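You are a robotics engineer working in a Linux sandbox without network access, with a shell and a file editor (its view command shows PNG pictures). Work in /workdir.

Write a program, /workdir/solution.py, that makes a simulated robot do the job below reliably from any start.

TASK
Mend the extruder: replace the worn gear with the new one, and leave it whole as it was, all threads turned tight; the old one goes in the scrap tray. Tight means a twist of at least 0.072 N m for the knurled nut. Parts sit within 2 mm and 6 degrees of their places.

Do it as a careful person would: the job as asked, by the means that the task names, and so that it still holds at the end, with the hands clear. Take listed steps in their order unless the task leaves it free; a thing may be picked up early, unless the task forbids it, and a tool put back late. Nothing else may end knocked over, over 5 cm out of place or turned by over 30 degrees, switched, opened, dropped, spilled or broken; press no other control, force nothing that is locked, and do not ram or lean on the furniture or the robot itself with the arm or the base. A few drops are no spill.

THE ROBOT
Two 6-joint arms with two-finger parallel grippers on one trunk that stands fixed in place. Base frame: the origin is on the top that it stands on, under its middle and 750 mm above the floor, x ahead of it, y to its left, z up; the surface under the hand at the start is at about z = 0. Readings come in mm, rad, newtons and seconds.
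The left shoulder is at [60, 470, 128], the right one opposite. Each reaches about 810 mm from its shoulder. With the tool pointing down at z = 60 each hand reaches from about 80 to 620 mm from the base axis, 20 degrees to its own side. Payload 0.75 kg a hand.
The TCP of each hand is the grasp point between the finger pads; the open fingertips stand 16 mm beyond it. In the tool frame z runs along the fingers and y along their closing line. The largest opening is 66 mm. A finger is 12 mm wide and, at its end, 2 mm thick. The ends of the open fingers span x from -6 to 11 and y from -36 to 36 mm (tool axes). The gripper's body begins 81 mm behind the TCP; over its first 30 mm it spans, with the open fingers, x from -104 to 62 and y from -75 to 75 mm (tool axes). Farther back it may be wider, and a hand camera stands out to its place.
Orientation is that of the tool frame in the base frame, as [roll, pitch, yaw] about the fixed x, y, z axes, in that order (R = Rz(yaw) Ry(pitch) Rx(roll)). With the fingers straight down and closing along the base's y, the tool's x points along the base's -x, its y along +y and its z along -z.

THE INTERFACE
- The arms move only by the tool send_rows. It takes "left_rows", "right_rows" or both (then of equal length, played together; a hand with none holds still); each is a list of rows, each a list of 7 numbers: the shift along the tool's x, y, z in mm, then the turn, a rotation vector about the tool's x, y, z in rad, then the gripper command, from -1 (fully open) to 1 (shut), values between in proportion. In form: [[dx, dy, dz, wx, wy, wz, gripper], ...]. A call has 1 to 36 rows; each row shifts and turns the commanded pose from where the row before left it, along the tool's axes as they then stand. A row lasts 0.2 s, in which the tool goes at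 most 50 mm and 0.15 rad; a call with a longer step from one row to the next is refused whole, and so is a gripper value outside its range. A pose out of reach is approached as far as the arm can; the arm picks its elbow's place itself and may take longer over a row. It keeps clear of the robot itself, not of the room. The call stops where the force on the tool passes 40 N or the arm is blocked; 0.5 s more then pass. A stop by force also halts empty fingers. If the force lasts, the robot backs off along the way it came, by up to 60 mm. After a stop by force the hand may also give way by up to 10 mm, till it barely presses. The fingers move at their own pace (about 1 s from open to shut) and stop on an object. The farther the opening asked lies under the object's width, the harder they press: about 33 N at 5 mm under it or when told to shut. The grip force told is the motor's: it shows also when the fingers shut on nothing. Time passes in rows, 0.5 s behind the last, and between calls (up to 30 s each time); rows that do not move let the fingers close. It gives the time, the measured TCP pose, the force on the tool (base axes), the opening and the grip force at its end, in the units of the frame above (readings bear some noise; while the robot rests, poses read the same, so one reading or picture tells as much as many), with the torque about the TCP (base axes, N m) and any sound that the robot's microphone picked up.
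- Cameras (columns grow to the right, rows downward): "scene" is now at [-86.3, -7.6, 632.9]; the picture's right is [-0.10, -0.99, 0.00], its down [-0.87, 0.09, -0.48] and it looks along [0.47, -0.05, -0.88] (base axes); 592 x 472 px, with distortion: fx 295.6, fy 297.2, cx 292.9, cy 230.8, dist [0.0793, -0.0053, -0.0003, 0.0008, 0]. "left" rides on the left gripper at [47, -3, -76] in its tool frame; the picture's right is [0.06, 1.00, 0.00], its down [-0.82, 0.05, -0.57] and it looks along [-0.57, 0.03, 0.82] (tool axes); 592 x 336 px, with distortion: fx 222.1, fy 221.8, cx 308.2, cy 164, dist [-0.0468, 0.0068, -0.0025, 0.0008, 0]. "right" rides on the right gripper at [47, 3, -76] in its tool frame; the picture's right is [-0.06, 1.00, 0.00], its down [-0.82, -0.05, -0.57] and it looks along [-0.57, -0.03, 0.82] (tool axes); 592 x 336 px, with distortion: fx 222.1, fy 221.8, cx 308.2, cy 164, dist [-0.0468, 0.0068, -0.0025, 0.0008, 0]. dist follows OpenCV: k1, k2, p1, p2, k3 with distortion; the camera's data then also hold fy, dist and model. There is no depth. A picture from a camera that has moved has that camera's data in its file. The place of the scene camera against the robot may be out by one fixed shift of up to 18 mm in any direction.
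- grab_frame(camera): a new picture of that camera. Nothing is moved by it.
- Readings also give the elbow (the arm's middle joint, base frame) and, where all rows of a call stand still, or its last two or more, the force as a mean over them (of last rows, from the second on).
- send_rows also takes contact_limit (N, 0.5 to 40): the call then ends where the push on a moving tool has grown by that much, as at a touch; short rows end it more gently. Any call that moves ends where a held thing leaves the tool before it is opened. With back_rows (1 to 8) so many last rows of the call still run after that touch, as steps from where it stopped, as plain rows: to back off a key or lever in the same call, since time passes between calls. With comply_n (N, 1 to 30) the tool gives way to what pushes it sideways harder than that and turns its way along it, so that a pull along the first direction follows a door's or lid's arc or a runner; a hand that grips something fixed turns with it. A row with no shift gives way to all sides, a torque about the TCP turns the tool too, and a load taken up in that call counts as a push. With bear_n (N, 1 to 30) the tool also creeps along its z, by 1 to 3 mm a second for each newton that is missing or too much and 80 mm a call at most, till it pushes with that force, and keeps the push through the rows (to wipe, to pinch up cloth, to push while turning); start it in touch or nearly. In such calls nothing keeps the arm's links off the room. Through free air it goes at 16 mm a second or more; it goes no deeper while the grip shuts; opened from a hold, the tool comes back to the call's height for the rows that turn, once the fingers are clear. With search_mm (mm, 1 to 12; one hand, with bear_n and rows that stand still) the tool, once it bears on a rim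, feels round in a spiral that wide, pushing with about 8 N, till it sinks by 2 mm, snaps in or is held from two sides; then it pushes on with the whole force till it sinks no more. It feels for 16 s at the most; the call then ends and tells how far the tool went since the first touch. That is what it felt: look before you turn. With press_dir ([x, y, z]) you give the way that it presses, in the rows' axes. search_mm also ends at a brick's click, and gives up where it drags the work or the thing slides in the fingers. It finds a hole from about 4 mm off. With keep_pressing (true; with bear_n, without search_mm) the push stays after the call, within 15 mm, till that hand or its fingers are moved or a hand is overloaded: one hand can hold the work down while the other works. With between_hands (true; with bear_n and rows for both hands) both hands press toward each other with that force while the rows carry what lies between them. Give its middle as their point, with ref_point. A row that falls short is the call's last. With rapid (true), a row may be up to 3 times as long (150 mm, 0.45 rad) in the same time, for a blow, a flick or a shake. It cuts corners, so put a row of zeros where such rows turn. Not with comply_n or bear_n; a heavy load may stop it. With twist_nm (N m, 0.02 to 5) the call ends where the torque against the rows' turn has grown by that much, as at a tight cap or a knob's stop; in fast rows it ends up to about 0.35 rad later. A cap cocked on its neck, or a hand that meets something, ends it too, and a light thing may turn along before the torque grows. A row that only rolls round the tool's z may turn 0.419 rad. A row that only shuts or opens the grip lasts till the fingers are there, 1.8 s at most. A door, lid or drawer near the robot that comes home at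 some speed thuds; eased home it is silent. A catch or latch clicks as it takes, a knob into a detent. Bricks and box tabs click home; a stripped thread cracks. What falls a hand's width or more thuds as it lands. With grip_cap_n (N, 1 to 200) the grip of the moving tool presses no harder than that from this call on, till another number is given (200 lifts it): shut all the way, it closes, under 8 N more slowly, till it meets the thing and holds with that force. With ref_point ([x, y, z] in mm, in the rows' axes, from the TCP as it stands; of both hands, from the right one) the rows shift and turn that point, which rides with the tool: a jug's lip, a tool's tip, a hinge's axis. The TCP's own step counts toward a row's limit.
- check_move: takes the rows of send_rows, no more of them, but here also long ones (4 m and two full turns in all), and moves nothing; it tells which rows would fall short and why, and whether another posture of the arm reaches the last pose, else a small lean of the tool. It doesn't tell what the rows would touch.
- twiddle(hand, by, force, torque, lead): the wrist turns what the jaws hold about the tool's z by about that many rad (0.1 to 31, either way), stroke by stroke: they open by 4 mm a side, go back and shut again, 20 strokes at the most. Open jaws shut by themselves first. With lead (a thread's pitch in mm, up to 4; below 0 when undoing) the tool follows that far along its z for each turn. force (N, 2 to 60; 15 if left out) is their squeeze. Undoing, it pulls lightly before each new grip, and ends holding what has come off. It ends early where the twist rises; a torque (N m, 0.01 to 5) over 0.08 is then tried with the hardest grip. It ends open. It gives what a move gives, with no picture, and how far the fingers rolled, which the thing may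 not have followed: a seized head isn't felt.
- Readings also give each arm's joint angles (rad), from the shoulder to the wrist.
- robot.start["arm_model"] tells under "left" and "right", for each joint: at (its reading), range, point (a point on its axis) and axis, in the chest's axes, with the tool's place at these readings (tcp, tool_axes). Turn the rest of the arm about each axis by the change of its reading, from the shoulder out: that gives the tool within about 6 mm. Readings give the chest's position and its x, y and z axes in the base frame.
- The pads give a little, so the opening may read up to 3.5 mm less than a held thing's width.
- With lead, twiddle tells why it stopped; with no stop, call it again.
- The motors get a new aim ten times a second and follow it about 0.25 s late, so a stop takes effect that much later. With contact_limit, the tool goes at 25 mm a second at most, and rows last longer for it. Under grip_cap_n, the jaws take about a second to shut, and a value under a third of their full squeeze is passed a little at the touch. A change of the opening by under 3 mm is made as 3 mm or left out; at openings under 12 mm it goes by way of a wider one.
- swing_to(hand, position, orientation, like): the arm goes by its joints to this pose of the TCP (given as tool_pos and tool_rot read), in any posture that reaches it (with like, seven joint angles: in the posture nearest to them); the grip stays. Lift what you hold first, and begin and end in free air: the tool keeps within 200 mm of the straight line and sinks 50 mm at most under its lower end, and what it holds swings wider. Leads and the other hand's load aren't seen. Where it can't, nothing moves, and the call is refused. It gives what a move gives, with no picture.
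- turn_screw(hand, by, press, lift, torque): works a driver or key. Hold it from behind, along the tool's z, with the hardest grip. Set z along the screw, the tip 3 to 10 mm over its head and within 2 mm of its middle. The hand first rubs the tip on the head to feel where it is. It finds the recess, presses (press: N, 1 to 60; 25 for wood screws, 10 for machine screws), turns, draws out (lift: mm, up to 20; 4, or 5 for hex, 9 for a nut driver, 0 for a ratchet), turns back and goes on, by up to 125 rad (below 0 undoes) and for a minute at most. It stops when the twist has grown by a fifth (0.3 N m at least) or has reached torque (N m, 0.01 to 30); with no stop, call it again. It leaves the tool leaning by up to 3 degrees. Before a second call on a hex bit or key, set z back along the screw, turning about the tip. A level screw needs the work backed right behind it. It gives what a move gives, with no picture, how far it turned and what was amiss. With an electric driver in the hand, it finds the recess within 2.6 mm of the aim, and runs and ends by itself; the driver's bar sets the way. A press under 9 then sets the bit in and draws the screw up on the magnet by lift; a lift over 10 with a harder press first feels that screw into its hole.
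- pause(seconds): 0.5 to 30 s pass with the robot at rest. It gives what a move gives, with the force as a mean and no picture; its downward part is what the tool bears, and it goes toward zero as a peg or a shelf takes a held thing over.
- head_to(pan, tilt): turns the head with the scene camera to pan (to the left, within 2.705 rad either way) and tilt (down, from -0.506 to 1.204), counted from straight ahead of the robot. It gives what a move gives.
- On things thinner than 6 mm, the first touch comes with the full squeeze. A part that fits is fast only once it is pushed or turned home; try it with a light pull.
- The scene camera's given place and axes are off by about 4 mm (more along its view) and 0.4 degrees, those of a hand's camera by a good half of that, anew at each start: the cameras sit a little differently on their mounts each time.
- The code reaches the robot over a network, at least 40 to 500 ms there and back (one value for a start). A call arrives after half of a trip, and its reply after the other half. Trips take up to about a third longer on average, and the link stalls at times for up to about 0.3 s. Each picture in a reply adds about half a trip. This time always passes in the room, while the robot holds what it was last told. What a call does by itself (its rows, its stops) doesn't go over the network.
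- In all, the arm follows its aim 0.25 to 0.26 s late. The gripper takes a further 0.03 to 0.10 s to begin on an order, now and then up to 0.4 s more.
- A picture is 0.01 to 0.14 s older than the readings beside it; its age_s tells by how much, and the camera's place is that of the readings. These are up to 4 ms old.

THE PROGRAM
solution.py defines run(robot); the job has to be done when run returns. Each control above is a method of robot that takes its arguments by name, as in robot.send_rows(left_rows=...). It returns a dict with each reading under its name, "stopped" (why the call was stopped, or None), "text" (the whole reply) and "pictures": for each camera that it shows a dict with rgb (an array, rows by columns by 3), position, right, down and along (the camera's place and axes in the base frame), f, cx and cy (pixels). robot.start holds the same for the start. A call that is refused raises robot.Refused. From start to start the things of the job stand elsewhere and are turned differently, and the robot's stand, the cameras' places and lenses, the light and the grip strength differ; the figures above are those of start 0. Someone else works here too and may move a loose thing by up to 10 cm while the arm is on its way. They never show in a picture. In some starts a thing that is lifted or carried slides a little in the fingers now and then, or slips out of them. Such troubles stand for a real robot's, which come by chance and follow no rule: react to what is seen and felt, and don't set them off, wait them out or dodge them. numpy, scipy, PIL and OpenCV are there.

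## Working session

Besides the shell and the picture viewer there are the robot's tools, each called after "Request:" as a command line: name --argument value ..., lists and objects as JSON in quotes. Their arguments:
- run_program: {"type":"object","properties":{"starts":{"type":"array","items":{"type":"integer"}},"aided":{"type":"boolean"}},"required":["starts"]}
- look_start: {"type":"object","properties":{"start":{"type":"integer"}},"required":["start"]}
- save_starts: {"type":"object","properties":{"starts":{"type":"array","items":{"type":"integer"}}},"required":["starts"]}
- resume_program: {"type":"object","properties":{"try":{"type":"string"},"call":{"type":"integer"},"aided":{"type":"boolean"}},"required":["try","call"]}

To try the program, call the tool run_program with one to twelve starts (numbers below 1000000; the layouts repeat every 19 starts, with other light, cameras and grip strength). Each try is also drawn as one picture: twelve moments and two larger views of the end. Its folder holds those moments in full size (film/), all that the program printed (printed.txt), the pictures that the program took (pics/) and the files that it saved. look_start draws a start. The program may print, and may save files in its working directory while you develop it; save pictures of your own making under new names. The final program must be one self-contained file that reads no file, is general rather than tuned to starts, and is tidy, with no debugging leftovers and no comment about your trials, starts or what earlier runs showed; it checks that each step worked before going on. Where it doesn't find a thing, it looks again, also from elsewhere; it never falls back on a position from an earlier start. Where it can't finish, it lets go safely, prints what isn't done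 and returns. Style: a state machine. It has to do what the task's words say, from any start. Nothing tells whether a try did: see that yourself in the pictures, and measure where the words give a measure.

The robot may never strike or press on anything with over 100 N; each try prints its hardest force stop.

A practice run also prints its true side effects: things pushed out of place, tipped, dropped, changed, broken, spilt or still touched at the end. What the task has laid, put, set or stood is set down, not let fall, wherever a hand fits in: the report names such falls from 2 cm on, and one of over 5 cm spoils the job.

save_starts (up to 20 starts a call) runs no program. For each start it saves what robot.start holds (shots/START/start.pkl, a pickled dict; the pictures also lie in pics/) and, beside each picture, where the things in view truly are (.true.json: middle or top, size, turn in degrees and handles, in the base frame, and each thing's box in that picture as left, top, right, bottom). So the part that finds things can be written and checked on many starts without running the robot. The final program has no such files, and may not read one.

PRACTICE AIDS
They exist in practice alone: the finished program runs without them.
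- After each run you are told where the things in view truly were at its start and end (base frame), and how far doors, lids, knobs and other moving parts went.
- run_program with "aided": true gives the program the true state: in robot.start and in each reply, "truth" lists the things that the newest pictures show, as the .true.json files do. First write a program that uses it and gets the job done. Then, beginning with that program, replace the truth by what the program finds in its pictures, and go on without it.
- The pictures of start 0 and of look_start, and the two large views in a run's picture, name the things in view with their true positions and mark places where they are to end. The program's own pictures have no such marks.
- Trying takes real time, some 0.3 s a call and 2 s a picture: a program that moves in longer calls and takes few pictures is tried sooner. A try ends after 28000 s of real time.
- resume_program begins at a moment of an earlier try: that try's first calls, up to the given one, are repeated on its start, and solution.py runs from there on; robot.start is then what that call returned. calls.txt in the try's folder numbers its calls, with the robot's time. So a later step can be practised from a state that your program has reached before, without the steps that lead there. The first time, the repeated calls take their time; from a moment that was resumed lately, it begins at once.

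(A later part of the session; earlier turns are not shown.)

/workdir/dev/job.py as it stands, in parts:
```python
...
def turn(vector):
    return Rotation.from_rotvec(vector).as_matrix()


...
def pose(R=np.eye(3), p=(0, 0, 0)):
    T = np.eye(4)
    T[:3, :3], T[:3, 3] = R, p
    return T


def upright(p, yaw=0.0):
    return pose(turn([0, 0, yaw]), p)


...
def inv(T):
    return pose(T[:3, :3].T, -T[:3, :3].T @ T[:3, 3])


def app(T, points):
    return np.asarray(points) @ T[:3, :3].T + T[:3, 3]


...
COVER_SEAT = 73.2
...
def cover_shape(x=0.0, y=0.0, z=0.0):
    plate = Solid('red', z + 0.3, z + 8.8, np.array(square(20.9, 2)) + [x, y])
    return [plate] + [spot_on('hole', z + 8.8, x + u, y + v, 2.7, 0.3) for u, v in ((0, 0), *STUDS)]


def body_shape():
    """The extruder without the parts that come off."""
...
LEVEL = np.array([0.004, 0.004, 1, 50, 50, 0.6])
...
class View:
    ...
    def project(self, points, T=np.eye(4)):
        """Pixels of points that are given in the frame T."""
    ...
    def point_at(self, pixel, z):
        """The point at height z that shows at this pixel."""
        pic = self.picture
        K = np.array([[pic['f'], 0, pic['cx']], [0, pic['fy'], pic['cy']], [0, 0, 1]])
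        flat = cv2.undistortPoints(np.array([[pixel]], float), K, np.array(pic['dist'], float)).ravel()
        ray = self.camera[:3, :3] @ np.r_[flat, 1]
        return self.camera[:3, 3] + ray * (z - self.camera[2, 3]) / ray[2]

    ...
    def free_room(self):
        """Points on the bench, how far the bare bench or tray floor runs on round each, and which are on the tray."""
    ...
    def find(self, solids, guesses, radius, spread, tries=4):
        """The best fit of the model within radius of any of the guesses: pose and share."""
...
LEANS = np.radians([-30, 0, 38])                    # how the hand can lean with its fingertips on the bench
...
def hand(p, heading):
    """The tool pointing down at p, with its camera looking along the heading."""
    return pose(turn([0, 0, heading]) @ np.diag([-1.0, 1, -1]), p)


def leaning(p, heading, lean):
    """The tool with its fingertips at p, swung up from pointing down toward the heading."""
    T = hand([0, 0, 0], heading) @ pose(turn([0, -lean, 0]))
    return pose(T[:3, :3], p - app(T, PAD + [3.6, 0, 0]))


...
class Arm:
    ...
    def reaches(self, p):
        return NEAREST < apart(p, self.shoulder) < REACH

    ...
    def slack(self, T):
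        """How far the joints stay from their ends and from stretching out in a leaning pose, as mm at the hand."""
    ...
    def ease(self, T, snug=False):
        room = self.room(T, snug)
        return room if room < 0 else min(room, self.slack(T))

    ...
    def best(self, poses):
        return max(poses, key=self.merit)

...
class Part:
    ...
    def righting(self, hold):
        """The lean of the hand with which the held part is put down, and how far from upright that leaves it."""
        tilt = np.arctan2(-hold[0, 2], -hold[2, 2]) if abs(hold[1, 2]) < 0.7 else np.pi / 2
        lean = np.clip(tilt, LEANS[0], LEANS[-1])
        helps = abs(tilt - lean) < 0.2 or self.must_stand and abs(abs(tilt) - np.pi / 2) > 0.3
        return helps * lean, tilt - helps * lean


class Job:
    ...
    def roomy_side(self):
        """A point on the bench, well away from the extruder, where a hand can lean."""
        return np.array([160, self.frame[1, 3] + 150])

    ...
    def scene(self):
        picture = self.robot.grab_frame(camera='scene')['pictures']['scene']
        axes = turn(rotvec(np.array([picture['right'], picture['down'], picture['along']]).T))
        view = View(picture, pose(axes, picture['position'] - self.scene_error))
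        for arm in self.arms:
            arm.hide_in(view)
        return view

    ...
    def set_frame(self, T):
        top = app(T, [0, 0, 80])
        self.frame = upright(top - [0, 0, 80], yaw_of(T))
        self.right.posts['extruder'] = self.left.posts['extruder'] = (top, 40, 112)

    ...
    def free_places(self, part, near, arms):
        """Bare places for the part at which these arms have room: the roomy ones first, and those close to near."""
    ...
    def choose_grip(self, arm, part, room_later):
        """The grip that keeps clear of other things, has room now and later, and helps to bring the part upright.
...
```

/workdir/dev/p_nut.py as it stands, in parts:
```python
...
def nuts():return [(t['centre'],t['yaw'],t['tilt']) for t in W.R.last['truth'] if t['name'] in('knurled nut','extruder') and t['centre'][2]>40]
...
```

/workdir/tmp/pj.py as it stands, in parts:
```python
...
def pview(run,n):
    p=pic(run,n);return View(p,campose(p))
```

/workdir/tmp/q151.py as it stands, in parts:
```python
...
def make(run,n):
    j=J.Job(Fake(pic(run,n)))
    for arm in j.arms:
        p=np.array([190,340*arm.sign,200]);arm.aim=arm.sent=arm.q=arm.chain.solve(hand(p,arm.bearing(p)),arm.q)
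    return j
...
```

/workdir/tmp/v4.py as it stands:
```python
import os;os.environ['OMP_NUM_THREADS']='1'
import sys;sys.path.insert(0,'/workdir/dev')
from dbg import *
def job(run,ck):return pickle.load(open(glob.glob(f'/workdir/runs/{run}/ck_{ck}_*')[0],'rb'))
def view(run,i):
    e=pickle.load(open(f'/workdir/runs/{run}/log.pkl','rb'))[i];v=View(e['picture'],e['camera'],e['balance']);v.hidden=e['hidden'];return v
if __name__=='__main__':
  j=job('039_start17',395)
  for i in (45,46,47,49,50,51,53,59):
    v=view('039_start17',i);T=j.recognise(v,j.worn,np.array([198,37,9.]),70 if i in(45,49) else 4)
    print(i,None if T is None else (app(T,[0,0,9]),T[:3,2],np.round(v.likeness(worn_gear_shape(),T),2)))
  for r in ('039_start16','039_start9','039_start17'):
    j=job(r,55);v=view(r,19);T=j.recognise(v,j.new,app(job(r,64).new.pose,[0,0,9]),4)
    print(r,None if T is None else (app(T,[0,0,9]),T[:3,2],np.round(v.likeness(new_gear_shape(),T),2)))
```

```bash
cd /workdir; cat src/d_arm.py
```

```text
# ---------------------------------------------------------------- the arms

JOINTS = [0, 1, 3, 4, 5, 6]                         # the six that move, among the seven readings
STIFFNESS = np.array([47, 265, 227, 45, 80, 10.4])      # N m / rad
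TRAIL = np.array([4.5, 9, 8.5, 2.5, 2.5, 5]) / 1000     # how far friction holds each joint back, 320 mm out
WRIST_RANGE = 2.95
EASY_JOINTS = np.array([[-2.9, -1.6, 0.4, -1.3, 0.5, -2.8], [2.9, 1.05, 2.8, 1.3, 2.0, 2.8]])
NEAREST, REACH = 200, 560                           # from the shoulder's axis, with the fingers down
STRETCH = 595                                       # from the shoulder to the wrist
MAST = np.array([15, 0])
WRIST = np.array([0, 0, -200])
PAD = np.array([0, 0, 11])                          # where the fingertips hold, in the tool frame
HARD, FIRM, SOFT = 200, 20, 12                      # caps on the grip, N
LIGHT, BLOCKED = 7, 18                              # force readings that tell a touch, and an obstacle, from friction
WIDEST = 66
ALL_ROUND = np.arange(24) * np.pi / 12
LEANS = np.radians([-30, 0, 38])                    # how the hand can lean with its fingertips on the bench
MOST_ROWS = 36
REST = 3                                            # rows after which the joints have stopped creeping
CRUISE = 135                                        # a TCP height at which a held part clears the extruder
CARRY = 62                                          # and one at which it clears the trays and the loose parts
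LANE = 170                                          # how far ahead a hand can turn between the mast and the back row

# A finger's outline as its hand's camera sees it, from the root over the tip; y counts from the pad.
FINGER = np.array([[17.87, 24.7, -34.5], [8.6, 0.23, 16], [-1.37, -0.1, 15.07], [-27.15, 7.1, -54.2]])
FINGER_HULL = np.array([[9.5, -1, 18], [-4, -1, 18], [-31, -1, -60], [20, -1, -55], [9.5, 3, 18], [20, 40, -55]])
BOTH_FINGERS = np.vstack([(FINGER_HULL + [0, 8, 0]) * [1, side, 1] for side in (1, -1)])

# The gripper's body is a cross of rail, bracket and camera: its corners in the tool frame.
BODY = np.array([[-104, -20, -81], [-104, 20, -81], [-30, 75, -81], [30, 75, -81], [62, 20, -65], [62, -20, -65],
                 [30, -75, -81], [-30, -75, -81]])


def hand_hulls(narrow, wide):
    """The space that the hand takes as it comes with a wide gap and shuts to a narrow one, in the tool frame."""
    sections = (16, (-1.5, 9), 2.5), (-55, (-28, 21), 35), (-150, (-28, 21), 35)
    finger = np.array([[x, y, z] for z, ends, thickness in sections for x in ends
                       for y in (narrow / 2, wide / 2 + thickness)])
    return [Hull(finger), Hull(finger * [1, -1, 1]), Hull(np.vstack([BODY, BODY - [0, 0, 100]]))]


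def back_limit(y, z):
    """How far ahead the air is free: the leaflet on the right leans away, the equipment beside it stands upright."""
    return BACK_ROW + np.clip(0.58 * (z - 85), 0, 30 + 3 * max(-50 - y, 0))


def hand(p, heading):
    """The tool pointing down at p, with its camera looking along the heading."""
    return pose(turn([0, 0, heading]) @ np.diag([-1.0, 1, -1]), p)


def leaning(p, heading, lean):
    """The tool with its fingertips at p, swung up from pointing down toward the heading."""
    T = hand([0, 0, 0], heading) @ pose(turn([0, -lean, 0]))
    return pose(T[:3, :3], p - app(T, PAD + [3.6, 0, 0]))


class Chain:
    """The kinematics of an arm."""

    def __init__(self, model, chest):
        self.zero = np.array(model['at'])[JOINTS]
        self.points = np.array(model['point'])[JOINTS] + chest
        self.axes = unit(np.array(model['axis'])[JOINTS])
        self.home = pose(turn(rotvec(np.array(model['tool_axes']).T)), np.array(model['tcp']) + chest)

    def links(self, q):
        T, points, axes = np.eye(4), [], []
        for point, axis, R in zip(self.points, self.axes, turn(self.axes * (q - self.zero)[:, None])):
            points.append(app(T, point))
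            axes.append(T[:3, :3] @ axis)
            T = T @ pose(R, point - R @ point)
        return T @ self.home, np.array(points), np.array(axes)

    def tool(self, q):
        return self.links(q)[0]

    def solve(self, target, q):
        for _ in range(40):
            T, points, axes = self.links(q)
            error = np.r_[target[:3, 3] - T[:3, 3], 200 * rotvec(target[:3, :3] @ T[:3, :3].T)]
            if np.abs(error).max() < 1e-3:
                return q
            J = np.c_[np.cross(axes, T[:3, 3] - points), 200 * axes].T
            step = np.linalg.solve(J.T @ J + np.eye(6), J.T @ error)
            q = q + step * min(1, 0.5 / np.abs(step).max())
        raise Trouble('a pose is out of reach')


class Arm:
    """An arm with its hand and camera.

    The true joint angles are the readings plus offset, which a survey finds. The joints are soft:
    each order leads the aim by the droop, by the friction and by what a wanted push takes.
    """

    def __init__(self, robot, side):
        self.robot, self.side = robot, side
        self.sign = 1 if side == 'left' else -1
        self.chain = Chain(robot.start['arm_model'][side], robot.start['chest position'])
        self.shoulder = self.chain.points[1]
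        self.posts = {'mast': (MAST, 32, np.inf), 'foot': (self.shoulder, 80, np.inf)}
        self.offset, self.droop = np.zeros(6), np.zeros(6)
        mount = turn(np.radians([-26.89, -28.51, 90.23]))
        if side == 'left':
            mount = np.diag([1, -1, 1]) @ mount @ np.diag([-1, 1, 1])
        self.eye = pose(mount, [47, -2.8 * self.sign, -76.1])
        self.balance, self.surveyed = None, False
        self.command, self.part, self.hold, self.sounds = -1.0, None, None, ''
        self.other = None
        self.start_anew(robot.start)

    def start_anew(self, reply):
        """At the start and after any stop, an arm aims at the place where it is."""
        self.read(reply)
        self.aim, self.sent, self.push = self.q, self.q, np.zeros(3)

    def read(self, reply):
        def value(name):
            return reply[f'{self.side}_{name}']

        reading = pose(Rotation.from_euler('xyz', value('tool_rot')).as_matrix(), value('tool_pos'))
        self.q = self.chain.solve(reading, np.array(value('joint angles'))[JOINTS])
        self.gap, self.force = value('finger_gap'), np.array(value('contact_force'))
        self.sounds += str(reply.get('heard') or '')

    def tool(self):
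        return self.chain.tool(self.q + self.offset)

    def aimed(self):
        return self.chain.tool(self.aim + self.offset)

    # ---- room

    def bearing(self, p):
        return np.arctan2(p[1] - self.shoulder[1], p[0] - self.shoulder[0])

    def unwound(self, T):
        """The tool's heading, counted on from the one at which the wrist is in the middle of its range."""
        middle = self.bearing(T[:3, 3])
        return middle + wrap(yaw_of(T) - middle)

    def reaches(self, p):
        return NEAREST < apart(p, self.shoulder) < REACH

    def room(self, T, snug=False):
        """How far the hand and the forearm stay from the back row and the posts, and the wrist from its stops.

        A snug pose may come close to the extruder; the caller checks that against its true shape.
        """
        def clearance(outline, post):
            return -cv2.pointPolygonTest(np.float32(outline)[:, :2].copy(), (float(post[0]), float(post[1])), True)

        corners, wrist = app(T, BODY), app(T, WRIST)
        if np.linalg.norm(wrist - self.shoulder) > STRETCH:
            return -100
        back = min(back_limit(y, z) - x for x, y, z in (*corners, wrist + [45, 0, 0]))
        posts = [clearance(corners, post) - radius for name, (post, radius, height) in self.posts.items()
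                 if corners[:, 2].min() < height and not (snug and name == 'extruder')]
        forearm = clearance([T[:3, 3], wrist, self.shoulder, wrist], MAST) - 65
        stops = 300 * (WRIST_RANGE - abs(self.unwound(T) - self.bearing(T[:3, 3])))
        return min(back, forearm, stops, *posts)

    def slack(self, T):
        """How far the joints stay from their ends and from stretching out in a leaning pose, as mm at the hand."""
        if T[2, 2] < -0.98:
            return np.inf
        bearing = self.bearing(T[:3, 3])
        waist, wrist = -self.sign * np.array([bearing, bearing - self.unwound(T)])
        try:
            q = self.chain.solve(T, np.array([waist, 0.3, 1.5, 0, 1.3, wrist]))
        except Trouble:
            return -np.inf
        return 200 * np.minimum(q - EASY_JOINTS[0], EASY_JOINTS[1] - q).min()

    def ease(self, T, snug=False):
        room = self.room(T, snug)
        return room if room < 0 else min(room, self.slack(T))

    def winding(self, T):
        return abs(self.unwound(T) - self.unwound(self.aimed()))

    def merit(self, T):
        """The best tool pose is one with ample room that takes little turning."""
        return min(self.ease(T), 35) - 2 * self.winding(T)

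    def best(self, poses):
        return max(poses, key=self.merit)

    def facing(self, p):
        """The tool pointing down at p, in the best heading."""
        return self.best([hand(p, heading) for heading in ALL_ROUND])

    def sweep(self, p, longest=22):
        """The lowest heading and the length of the longest stroke at p that has room."""
        middle = self.bearing(p)
        headings = middle + np.arange(-11, 12) * np.pi / 12.5
        rooms = np.array([min(self.room(hand(p, heading)), 25) for heading in headings])

        def merit(ends):
            first, last = ends
            return rooms[first:last + 1].min() + 1.5 * (last - first) - 0.05 * abs(first + last - 22)

        spans = [(first, first + steps) for steps in range(6, longest + 1) for first in range(len(headings) - steps)]
        first, last = max(spans, key=merit)
        return headings[first], headings[last] - headings[first]

    # ---- moves

    def send(self, rows, order, **options):
        """Plays rows that lead to the joint order. True if a twist that was asked for has ended them."""
        rows = [[float(value) for value in row] for row in rows]
        reply = self.robot.send_rows(**{f'{self.side}_rows': rows}, **options)
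        self.read(reply)
        self.sent, self.command, stop = order, rows[-1][6], reply['stopped']
        if 'out of reach' in reply['text'] and np.abs(self.q - order).max() > 0.08:
            stop = 'it fell short'
        if stop:
            reply = self.robot.pause(seconds=1)
            self.start_anew(reply)
            self.other.start_anew(reply)
            if 'force' in stop:
                self.droop = np.zeros(6)
        if self.has_lost_part():
            raise Slipped(f'the {self.part.name} has slipped out')
        if stop and not ('twist_nm' in options and 'torque grew' in stop):
            raise Trouble(f'the {self.side} arm was stopped: {stop}')
        return bool(stop)

    def realign(self):
        """Gives the last order anew as a pose, since rows that fall a little short are dropped without a word."""
        T, before = self.chain.tool(self.sent), self.q
        angles = Rotation.from_matrix(T[:3, :3]).as_euler('xyz')
        self.read(self.robot.swing_to(hand=self.side, position=T[:3, 3].tolist(), orientation=angles.tolist(),
                                      like=np.insert(self.q, 2, 0).tolist()))
        self.droop = self.droop + self.q - before

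    def has_lost_part(self):
        return self.part is not None and self.gap < self.part.width - 8

    def order(self, aim, way, lead=1):
        """The joint order that brings the joints to aim, each from the side that way tells."""
        T, points, axes = self.chain.links(aim + self.offset)
        trail = TRAIL * [1, apart(points[4], self.shoulder) / 320, 1, 1, 1, 1]
        torques = np.cross(axes, app(T, PAD) - points) @ self.push / 1000
        return aim - self.droop + lead * trail * np.clip(way / 0.001, -1, 1) + torques / STIFFNESS

    def obey(self, orders):
        """Sends joint orders, with as many rows for each as its step takes."""
        steps = [self.sent]
        for order in orders:
            step = inv(self.chain.tool(steps[-1])) @ self.chain.tool(order)
            count = int(max(np.linalg.norm(step[:3, 3]) / 45, np.linalg.norm(rotvec(step[:3, :3])) / 0.14,
                            np.abs(order - steps[-1]).max() / 0.3)) + 1
            steps += list(np.linspace(steps[-1], order, count + 1)[1:])
        for first in range(0, len(steps) - 1, MOST_ROWS):
            batch = steps[first:first + MOST_ROWS + 1]
            poses = [self.chain.tool(q) for q in batch]
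            moves = [inv(a) @ b for a, b in zip(poses, poses[1:])]
            self.send([[*D[:3, 3], *rotvec(D[:3, :3]), self.command] for D in moves], batch[-1])

    def play(self, aims, rest=0):
        orders = [self.order(b, b - a) for a, b in zip([self.aim, *aims], aims)]
        self.aim = aims[-1]
        self.obey(orders + orders[-1:] * rest)

    def poses(self, start, target, pace):
        """Tool poses on the straight way, with the heading turned the way that the wrist can go."""
        a, b = self.unwound(start), self.unwound(target)
        lean = turn([0, 0, -a]) @ start[:3, :3]
        tip = rotvec(turn([0, 0, -b]) @ target[:3, :3] @ lean.T)
        way = target[:3, 3] - start[:3, 3]
        count = int(np.ceil(max(np.linalg.norm(way) / pace, np.hypot(b - a, np.linalg.norm(tip)) / 0.12, 1)))
        return [pose(turn([0, 0, a + f * (b - a)]) @ turn(f * tip) @ lean, start[:3, 3] + f * way)
                for f in np.arange(1, count + 1) / count]

    def drawn_in(self, T):
        """T, moved level toward the shoulder as far as it takes to keep the elbow bent."""
        x, y, z = app(T, WRIST) - self.shoulder
        excess = max(np.hypot(x, y) - np.sqrt((STRETCH + 5) ** 2 - z ** 2), 0)
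        return pose(p=-excess * unit(np.array([x, y, 0]))) @ T

    def line(self, *targets, pace=30):
        """The joint aims that lead straight to each target in turn."""
        start, q, aims = self.aimed(), self.aim + self.offset, []
        for target in targets:
            for T in self.poses(start, target, pace):
                q = self.chain.solve(self.drawn_in(T), q)
                aims.append(q - self.offset)
            start = target
        return aims

    def route(self, target):
        """The joint aims that lead to the target over everything on the bench. A part is carried gently and low."""
        start, pace = self.aimed(), 15 if self.part else 30
        if apart(start[:3, 3], target[:3, 3]) < 15 and self.winding(target) < 0.2:
            return self.line(target, pace=pace)
        is_low = self.part is not None and max(start[2, 2], target[2, 2]) < -0.98

        def aloft(T):
            p, along = T[:3, 3], T[:3, 2]
            if is_low:
                z = np.clip(CRUISE - 3 * (apart(p, self.posts['extruder'][0]) - 85), CARRY, CRUISE)
                return hand([*p[:2], z], yaw_of(T))
            return hand(p + along * max(CRUISE - p[2], 0) / min(along[2], -0.7), yaw_of(T))

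        up, over = aloft(start), aloft(target)
        lane = [hand([LANE, np.clip(T[1, 3], -250, 250), T[2, 3]], yaw_of(T)) for T in (up, over)]
        ways = [[aloft(T) for a, b in zip(way, way[1:]) for T in self.poses(a, b, 0.99 * pace)]
                for way in ([up, over], [up, *lane, over])]
        return self.line(up, *max(ways, key=lambda way: min(10, *map(self.room, way))), target, pace=pace)

    def go(self, *targets, pace=30):
        self.play(self.line(*targets, pace=pace))

    def travel(self, target):
        self.play(self.route(target))

    def rise(self, z):
        T = self.aimed()
        self.go(shift(z=max(z - T[2, 3], 0)) @ T, pace=15)

    def settle(self, target, within=0.5, pace=10):
        """Brings the fingertips to within so many mm of the target, as a rule. They must be free."""
        droop, lead, miss = self.droop, np.ones(6), np.zeros(6)
        self.play(self.line(target, pace=pace), REST)
        for attempt in range(14):
            error = app(self.tool(), PAD) - app(target, PAD)
            if np.linalg.norm(self.force) > BLOCKED or np.abs(self.droop - droop).max() > 0.06:
                break
            self.droop = self.droop + (self.q - self.aim) * (0.4 if attempt else 0.8)
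            if np.hypot(*error[:2]) < within * (1 + attempt / 10) and abs(error[2]) < 2 * within:
                return
            has_overshot = np.sign(miss) * (self.aim - self.q) < -0.003
            miss, lead = self.aim - self.q, lead * (1 - 0.3 * has_overshot)
            self.obey([self.order(self.aim, miss / 2, lead)] * REST)
        if np.linalg.norm(error) > 2 + 2 * within or np.linalg.norm(self.force) > BLOCKED:
            self.droop = droop
            raise Trouble(f'the {self.side} hand does not get to its place')

    def glide(self, dz, step=2.0, limit=LIGHT):
        """Goes up or down step by step. False if it meets the limit (N) on the way."""
        count = int(np.ceil(abs(dz) / step))
        for _ in range(count):
            self.go(shift(z=dz / count) @ self.aimed(), pace=1.5)
            if -np.sign(dz) * self.force[2] > limit:
                return False
        return True

    def load(self, push):
        """Changes gently to the orders that make the fingertips press with this force."""
        count, self.push = int(np.linalg.norm(push - self.push) / 4) + 1, np.array(push, float)
        self.obey(np.linspace(self.sent, self.order(self.aim, np.zeros(6)), count + 1)[1:])

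    def bear(self, force):
        """Makes the fingertips press with this force from where they are."""
        self.aim = self.q
        self.load(force)
        for _ in range(4):
            if np.linalg.norm(force + self.force) > 2.5:
                self.load(self.push + [0.2, 0.2, 0.5] * (force + self.force))

    def relax(self):
        """Takes the strain off the hand where it is."""
        self.aim = self.q
        self.load(np.zeros(3))

    def tug(self, length, rise):
        """A short sharp pull along the fingers, which ends so far up."""
        order, self.aim = (self.chain.solve(self.chain.tool(q) @ shift(z=-rise), q) for q in (self.sent, self.aim))
        self.send([[0, 0, -length, 0, 0, 0, 1], [0, 0, length - rise, 0, 0, 0, 1]], order, rapid=True)

    def roll(self, angle, pace=0.4, **options):
        """Turns the tool about its axis, clockwise from above."""
        count = int(np.clip(np.ceil(abs(angle) / pace), 1, MOST_ROWS))
        change = np.array([0, 0, 0, 0, 0, angle])
        order = self.chain.solve(self.chain.tool(self.sent) @ upright([0, 0, 0], angle), self.sent + change)
        self.aim = self.aim + change
        return self.send([[0, 0, 0, 0, 0, angle / count, self.command]] * count, order, **options)

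    def back_off(self, gap):
        """Opens the fingers to the gap, and draws them back along their length."""
        self.relax()
        self.open(gap)
        self.go(self.aimed() @ shift(z=-15), pace=5)
        self.go(self.aimed() @ shift(z=-35), pace=15)

    # ---- fingers

    def open(self, gap):
        self.part = None
        self.send([[0, 0, 0, 0, 0, 0, np.clip(1 - 2 * gap / WIDEST, -1, 1)]], self.sent)

    def shut(self, width, force=HARD):
        self.send([[0, 0, 0, 0, 0, 0, 1]], self.sent, grip_cap_n=force)
        if self.gap > width + 0.5:
            self.read(self.robot.pause(seconds=1))
        if not width - 4.5 < self.gap < width + 2:
            raise Trouble(f'the fingers shut to {self.gap:.1f} mm, not {width:.0f} mm')

    # ---- camera

    def look(self):
        self.read(self.robot.pause(seconds=0.5))
        picture = self.robot.grab_frame(camera=self.side)['pictures'][self.side]
        view = View(picture, self.tool() @ self.eye, self.balance)
        view.q, view.gap = self.q, self.gap
        for side in (1, -1):
            view.hide((FINGER_HULL + [0, self.gap / 2, 0]) * [1, side, 1], self.tool())
        return view

    def hide_in(self, view):
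        """Leaves the arm out of another camera's view."""
        T, points, _ = self.chain.links(self.q + self.offset)
        cube = 45 * (2 * np.array(list(np.ndindex(2, 2, 2))) - 1)
        view.hide(np.vstack([BODY * [1.3, 1.3, 1], BODY * [1.3, 1.3, 2], cube * [0.5, 1.1, 0.6]]), T)
        for a, b in zip(points[1:], points[2:]):
            view.hide(np.vstack([a + cube, b + cube]), np.eye(4))

    def fit_eye(self, views):
        """Finds how the camera sits on the hand from the fingers' outlines."""
        def outline(gap):
            spans = np.linspace(0.35, 0.96, 30), np.linspace(0.25, 0.75, 8), np.linspace(0.03, 0.85, 40)
            edges = [((a + f[:, None] * (b - a) + [0, gap / 2, 0]) * [1, side, 1],
                      np.tile(unit(b - a) * [side, 1, side], (len(f), 1)))
                     for side in (1, -1) for a, b, f in zip(FINGER, FINGER[1:], spans)]
            return (np.vstack(column) for column in zip(*edges))

        def pixels(view, P, x):
            return view.project(P, view.camera @ inv(nudged(self.eye, x, np.zeros(3))))

        x = np.zeros(6)
        for reach in (12, 10, 8, 6, 4, 3, 2, 2):
            sets, weights = [], []
            for view in views:
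                P, along = outline(view.gap)
                at = pixels(view, P, x)
                normals = unit(pixels(view, P + 0.1 * along, x) - at)[:, ::-1] * [1, -1]
                seen, strength = view.edges_near(at, normals, np.tile(TINTS['bore'], (len(P), 1)), reach)
                sets.append((view, P, seen, normals))
                weights.append((strength > 0.9) * 0.45 / len(views))

            def residuals(x):
                return np.concatenate([((pixels(view, P, x) - seen) * n).sum(1) for view, P, seen, n in sets])

            x = robust_fit(residuals, x, np.concatenate(weights), np.array([0.005] * 3 + [3, 3, 2.5]), reach)
        self.eye = nudged(self.eye, x, np.zeros(3))

    def fit_offsets(self, sightings, top, yaw):
        """Finds the joints' offsets from (view, pose) pairs of one thing that stands at this yaw. Returns its pose."""
        seen = [(view.q, inv(view.camera) @ T) for view, T in sightings]

        def unknowns(x):
            return upright(x[6:9], x[9]), nudged(self.eye, x[10:], np.zeros(3))

        def residuals(x):
            T, eye = unknowns(x)
            errors = [inv(M) @ inv(self.chain.tool(q + x[:6]) @ eye) @ T for q, M in seen]
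            misfit = [np.r_[(app(D, top) - top) / [0.3, 0.3, 0.5], rotvec(D[:3, :3]) / 0.004] for D in errors]
            return np.r_[np.ravel(misfit), x[:6] / np.radians([2, 0.7, 0.7, 4, 4, 4]), x[8] / 0.2,
                         wrap(x[9] - yaw) / 0.01, x[10:13] / 0.002, x[13:] / 0.25]

        last = sightings[-1][1]
        start = np.r_[self.offset, last[:2, 3], 0, yaw_of(last), np.zeros(6)]
        result = least_squares(residuals, start, x_scale='jac', loss='soft_l1')
        if np.median(np.abs(result.fun)) > 1.5:
            raise Trouble(f'the views of the {self.side} hand do not agree')
        self.offset, self.surveyed = result.x[:6], True
        T, self.eye = unknowns(result.x)
        return T
```

```bash
cd /workdir/tmp; cat pj.py | head -60; cat > q163.py <<'EOF'
from q151 import *
j=make('065_start163',950);v=j.scene()
T,s=v.find(body_shape()+cover_shape(0,0,COVER_SEAT),[upright([125,-190,0],a) for a in np.arange(36)*np.pi/18],40,LEVEL);print(T[:3,3],s)
j.set_frame(T)
nut=j.nuts[1];nut.mounted=False;nut.is_upset=True
print('roomy',j.roomy_side())
P=list(j.free_places(nut,j.roomy_side(),[j.right]));print(len(P),[p[:2].tolist() for p in P[:40]])
grid,room,tray=v.free_room()
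im=cv2.cvtColor(v.picture['rgb'],cv2.COLOR_RGB2BGR);im=cv2.resize(im,None,fx=2.5,fy=2.5)
for p,r in zip(grid[::4,::4].reshape(-1,3),room[::4,::4].ravel()):
    if r>15:
        c=(0,255,0) if r>27 else (0,255,255) if r>19 else (0,0,255)
        if not j.right.reaches(p):c=(120,120,120)
        cv2.circle(im,tuple(np.int32(v.project(p)*2.5)),2,c,-1)
for p in P:cv2.circle(im,tuple(np.int32(v.project(p)*2.5)),4,(255,0,0),1)
cv2.imwrite('a.png',im[330:850,350:1350])
EOF
python3 q163.py
```

```text
from v4 import *
def pic(run,n):
    f=glob.glob(f'/workdir/runs/{run}/pics/{n:03d}_*.png')[0];J=json.load(open(f[:-4]+'.json'))
    J['rgb']=cv2.cvtColor(cv2.imread(f),cv2.COLOR_BGR2RGB);return J
def pview(run,n):
    p=pic(run,n);return View(p,campose(p))
[ 148.17 -181.57   -0.15] 0.8782961460446246
roomy [160.   -31.49]
595 [[124.0, 54.0], [124.0, 62.0], [116.0, 70.0], [124.0, 70.0], [116.0, 78.0], [124.0, 78.0], [116.0, 86.0], [124.0, 86.0], [212.0, -34.0], [212.0, -26.0], [212.0, -42.0], [212.0, -18.0], [212.0, -50.0], [212.0, -10.0], [212.0, -58.0], [212.0, -2.0], [212.0, 6.0], [212.0, 14.0], [212.0, 22.0], [212.0, 30.0], [212.0, 38.0], [204.0, 46.0], [212.0, 46.0], [204.0, -298.0], [180.0, -306.0], [188.0, -306.0], [196.0, -306.0], [204.0, -306.0], [188.0, -314.0], [196.0, -314.0], [204.0, -314.0], [212.0, -314.0], [196.0, -322.0], [204.0, -322.0], [212.0, -322.0], [116.0, -34.0], [124.0, -34.0], [116.0, -26.0], [124.0, -26.0], [116.0, -42.0]]
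```

View /workdir/tmp/a.png

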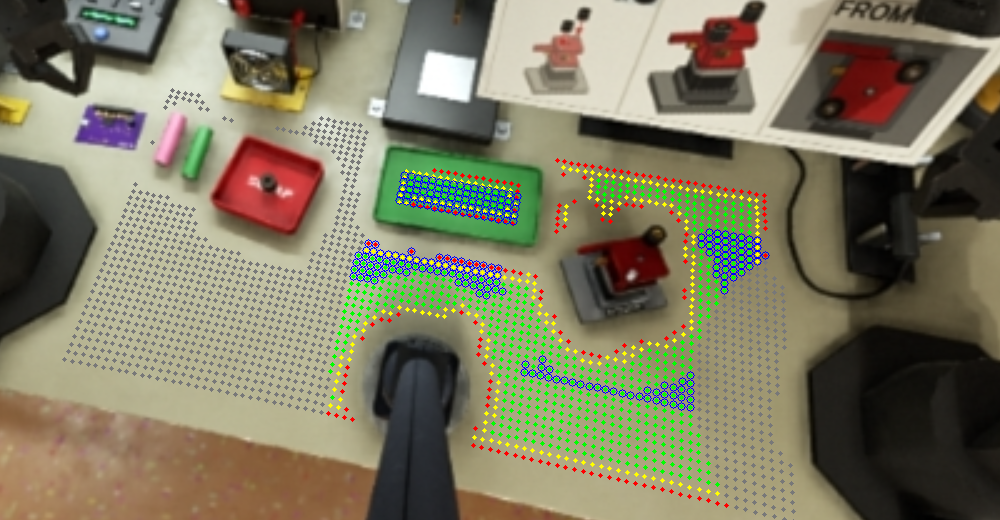

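```bash
cd /workdir/tmp; cat >> q163.py <<'EOF'
import time
v=make('065_start163',906).scene()
arm=j.right
w=pview('065_start163',914);print('cam914',np.round(w.camera[:3,3]),np.round((w.camera@inv(arm.eye))[:3,:3],2))
p=w.point_at(np.array([300,102]),7);print(p)
nut.pose=pose(turn([np.pi,0,0]),[*p[:2],2*nut.middle[2]])
T,width,gap=j.choose_grip(arm,nut,lambda y:np.inf);print(np.round(T,2),width,gap)
hold=inv(T)@nut.pose
print(np.round(hold,2),np.degrees(nut.righting(hold)))
part=nut
from collections import Counter
C=Counter();best=[]
t=time.time()
for p in P[::5]:
    def over(z, heading):
        lean, short = part.righting(hold)
        T = hand([0, 0, 0], heading) @ pose(turn([0, -lean, 0]))
        return pose(p=p + part.middle + [0, 0, z + 4 * bool(short)] - app(T @ hold, part.middle)) @ T
    for h in J.ALL_ROUND:
        T=over(0,h);e=arm.ease(T)
        if e<10:C['ease']+=1;continue
        if arm.slack(over(30,h))<10:C['slack']+=1;continue
        x,y,z=(T@hold)[:3,2]
        n=[arm.ease(J.leaning(p+part.middle,np.arctan2(y,x)+a,J.LEANS[k])) for a,k in ((0,0),(np.pi,-1))]
        C['next' if max(n)<=20 else 'ok']+=1;best.append((round(max(n)),round(e),p[:2].tolist(),round(np.degrees(h)),np.round(n).tolist()))
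print(C,time.time()-t);print(*sorted(best)[::-1][:12],sep='\n')
EOF
python3 q163.py
```

```text
[ 148.17 -181.57   -0.15] 0.8782961460446246
roomy [160.   -31.49]
595 [[124.0, 54.0], [124.0, 62.0], [116.0, 70.0], [124.0, 70.0], [116.0, 78.0], [124.0, 78.0], [116.0, 86.0], [124.0, 86.0], [212.0, -34.0], [212.0, -26.0], [212.0, -42.0], [212.0, -18.0], [212.0, -50.0], [212.0, -10.0], [212.0, -58.0], [212.0, -2.0], [212.0, 6.0], [212.0, 14.0], [212.0, 22.0], [212.0, 30.0], [212.0, 38.0], [204.0, 46.0], [212.0, 46.0], [204.0, -298.0], [180.0, -306.0], [188.0, -306.0], [196.0, -306.0], [204.0, -306.0], [188.0, -314.0], [196.0, -314.0], [204.0, -314.0], [212.0, -314.0], [196.0, -322.0], [204.0, -322.0], [212.0, -322.0], [116.0, -34.0], [124.0, -34.0], [116.0, -26.0], [124.0, -26.0], [116.0, -42.0]]
cam914 [  30. -255.  131.] [[ 0.59 -0.77  0.25]
 [-0.66 -0.63 -0.41]
 [ 0.47  0.08 -0.88]]
[  40.39 -271.9     7.  ]
[[   0.61   -0.71    0.35   34.45]
 [  -0.61   -0.71   -0.35 -265.95]
 [   0.5     0.     -0.87   14.51]
 [   0.      0.      0.      1.  ]] 18 36
[[ 0.61  0.61 -0.5   7.18]
 [-0.71  0.71  0.    0.  ]
 [ 0.35  0.35  0.87  4.38]
 [ 0.    0.    0.    1.  ]] [ 38. 112.]
Counter({'ease': 2383, 'next': 467, 'slack': 6}) 1.8582799434661865
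(9, 12, [196.0, -322.0], 105, [-31.0, 9.0])
(9, 12, [196.0, -322.0], 105, [-31.0, 9.0])
(8, 12, [196.0, -314.0], 105, [-39.0, 8.0])
(8, 12, [196.0, -314.0], 105, [-39.0, 8.0])
(6, 11, [52.0, -266.0], 330, [6.0, 6.0])
(4, 14, [204.0, -330.0], 285, [4.0, 4.0])
(2, 13, [60.0, -266.0], 330, [2.0, 2.0])
(1, 31, [116.0, -66.0], 210, [1.0, 1.0])
(1, 16, [196.0, -10.0], 300, [1.0, 0.0])
(1, 14, [196.0, -322.0], 300, [1.0, 0.0])
(1, 14, [196.0, -322.0], 300, [1.0, 0.0])
(0, 42, [132.0, -58.0], 210, [-0.0, -0.0])
```

```bash
cd /workdir/tmp; cat evplace.py; sed -n 143,222p ../src/e_job.py; nproc; cat harness2.py
```

```text
from q151 import *
import importlib.util,itertools,re,time
spec=importlib.util.spec_from_file_location('old','/workdir/tmp/solution_059.py');old=importlib.util.module_from_spec(spec);spec.loader.exec_module(old)
from multiprocessing import Pool
def one(f):
    run=f.split('/')[-2];n=int(f.split('ck_')[1].split('_')[0])
    try:
        C=pickle.load(open(f'/workdir/runs/{run}/calls.pkl','rb'));j=pickle.load(open(f,'rb'))
    except Exception as e:return None
    if C[0][0]!=1:return None
    k=sum(c[1]=='grab_frame' and c[2]['camera']=='scene' and c[0]<=n for c in C)
    S=sorted(int(re.match(r'\d+',os.path.basename(g))[0]) for g in glob.glob(f'/workdir/runs/{run}/pics/*scene.png'))
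    if len(S)<=k+1:return None
    j.robot=Fake(pic(run,S[k+1]))
    for arm in j.arms:
        p=np.array([190,340*arm.sign,200]);arm.aim=arm.sent=arm.q=arm.chain.solve(hand(p,arm.bearing(p)),np.array([0,.3,1.5,0,1.3,0]))
    j.cover.is_upset=True;t=time.time()
    a=len(list(itertools.islice(old.Job.free_places(j,j.cover,j.roomy_side(),[j.right]),60)))
    P=list(itertools.islice(j.free_places(j.cover,j.roomy_side(),[j.right]),60))
    return int(run.split('start')[1])%19,a,len(P),P[0][:2].astype(int).tolist() if P else None
if __name__=='__main__':
    fs=[f for f in sorted(glob.glob('/workdir/runs/0[45]*/ck_*_take_off_cover.pkl')) if f.split('/')[-2][:3]>='043']
    print(sorted(r for r in Pool(2).map(one,fs,1) if r))
    j=make('061_start151',438);j.set_frame(upright([130,-176,0],0))
    for e in ((0,0),(8,14),(15,14),(8,25),(0,25),(20,20)):
        j.scene_error=np.array([*e,0.]);j.set_frame(upright([137.7-e[0],-161.6-e[1],0],0))
        for part,p in zip([*j.nuts,j.new],((208,-275),(50,-253),(211,69))):part.mounted=False;part.pose=upright([p[0]-e[0],p[1]-e[1],0])
        j.cover.mounted=False;j.cover.is_upset=True
        P=list(j.free_places(j.cover,j.roomy_side(),[j.right]))
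        print(e,len(list(old.Job.free_places(j,j.cover,j.roomy_side(),[j.right]))),len(P),P[0])
    def scene(self):
        picture = self.robot.grab_frame(camera='scene')['pictures']['scene']
        axes = turn(rotvec(np.array([picture['right'], picture['down'], picture['along']]).T))
        view = View(picture, pose(axes, picture['position'] - self.scene_error))
        for arm in self.arms:
            arm.hide_in(view)
        return view

    def bench_view(self):
        """The scene with the hands stood back and the extruder left out."""
        self.stand_both_back()
        view = self.scene()
        for solid in self.extruder_shape(*self.parts):
            view.hide(solid.corners * [1.1, 1.1, 1], self.frame)
        return view

    def extruder_shape(self, *others):
        solids = body_shape()
        for part in self.parts:
            if part.mounted or part in others:
                solids += part.shape(*(part.seat + [0, 0, part.lift]))
        return solids

    def extruder_shapes(self):
        """How the extruder may look: a missing cover may have fallen back on it."""
        return [self.extruder_shape()] + [self.extruder_shape(self.cover)] * (self.cover in self.missing())

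    def set_frame(self, T):
        top = app(T, [0, 0, 80])
        self.frame = upright(top - [0, 0, 80], yaw_of(T))
        self.right.posts['extruder'] = self.left.posts['extruder'] = (top, 40, 112)

    def overviews(self):
        """Pictures of the bench from ever new places: the scene camera's, then the hands' from high up."""
        self.stand_both_back()
        yield self.scene(), LEVEL
        for arm in self.arms:
            p = np.array([LANE, 230 * arm.sign, 230])
            for aside in (0, 2, -2):
                arm.travel(hand(p, arm.bearing(p) + aside))
                yield arm.look(), FREE
            self.stand_back(arm)

    def find_large(self, name, shapes, z, smallest, largest):
        """The rough pose of a thing that shows a red patch of this size at height z."""
        for view, spread in self.overviews():
            fits = [view.find(shape, [upright(p, yaw) for yaw in np.arange(36) * np.pi / 18], 25, spread)
                    for p in view.patches('red', z, smallest, largest) for shape in shapes]
            T, share = max(fits, key=lambda fit: fit[1], default=(None, 0))
            if share > FAIR_FIT:
                return upright([*T[:2, 3], 0], yaw_of(T))
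        raise Trouble(f'the {name} is nowhere to be seen')

    def survey(self, arm, shape, guess, height):
        """Looks at a thing from many sides, which sets the arm's offsets and its camera's place. Returns its pose."""
        top, T, views, sightings = np.array([0, 0, height]), guess, [], []
        low, span = arm.sweep(app(guess, top + [0, 0, 60]), 13)
        for share, ahead, aside, up in ((0.5, -20, 0, 85), (0.5, 0, 0, 55), (0.25, -10, 35, 60), (0, 0, 0, 55),
                                        (0.25, -10, -35, 60), (0.5, -45, 0, 65), (0.75, 0, 20, 55), (1, -10, 0, 55)):
            heading = low + share * span
            p = app(T, top) + turn([0, 0, heading]) @ [ahead, aside, up + max(70 - height, 0)]
            target = max((hand(p - [back, 0, 0], heading) for back in (0, 15, 30, 45)),
                         key=lambda target: min(arm.room(target), 10))
            if views and arm.room(target) < 10:
                continue
            arm.travel(target)
            arm.droop += 0.7 * (arm.q - arm.aim)
            views.append(arm.look())
            seen, fit = views[-1].find(shape, [T], 15, FREE) if sightings else (T, 0)
            if fit < GOOD_FIT:
                seen, fit = views[-1].find(shape, [T @ upright([0, 0, 0], a) for a in np.arange(-3, 4) * 0.1], 70, FREE)
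            if fit > GOOD_FIT:
                T = seen
                sightings.append((views[-1], seen))
        if len(sightings) < 5:
            raise Trouble(f'the {arm.side} hand gets too few good views')
        arm.balance = np.median([view.balance for view in views], 0)
        arm.fit_eye(views)
        return arm.fit_offsets(sightings, top, yaw_of(guess))

2
import sys,os;sys.path.insert(0,'/workdir/dev')
import wrap as W
F={151:(('drop',2,1,0.45,0),),144:(('drop',2,1,0.4,0),)}
def run(robot):
    n=W.number()
    if n not in F:
        draw=W.Job.draw_off;done=[]
        def d(s,part,*a):
            if part is s.cover and not done:
                done.append(1);arm=s.right;arm.glide(9,1.5);arm.open(part.width+14);W.say('INJECTED release on studs')
                arm.go(W.shift(z=40)@arm.aimed());arm.part=part;arm.hold=W.shift(z=30)@arm.hold;arm.send([[0,0,0,0,0,0,1]],arm.sent)
            return draw(s,part,*a)
        W.Job.draw_off=d
    W.main(robot, faults=F.get(n,()), stop='take_off_gear')
```

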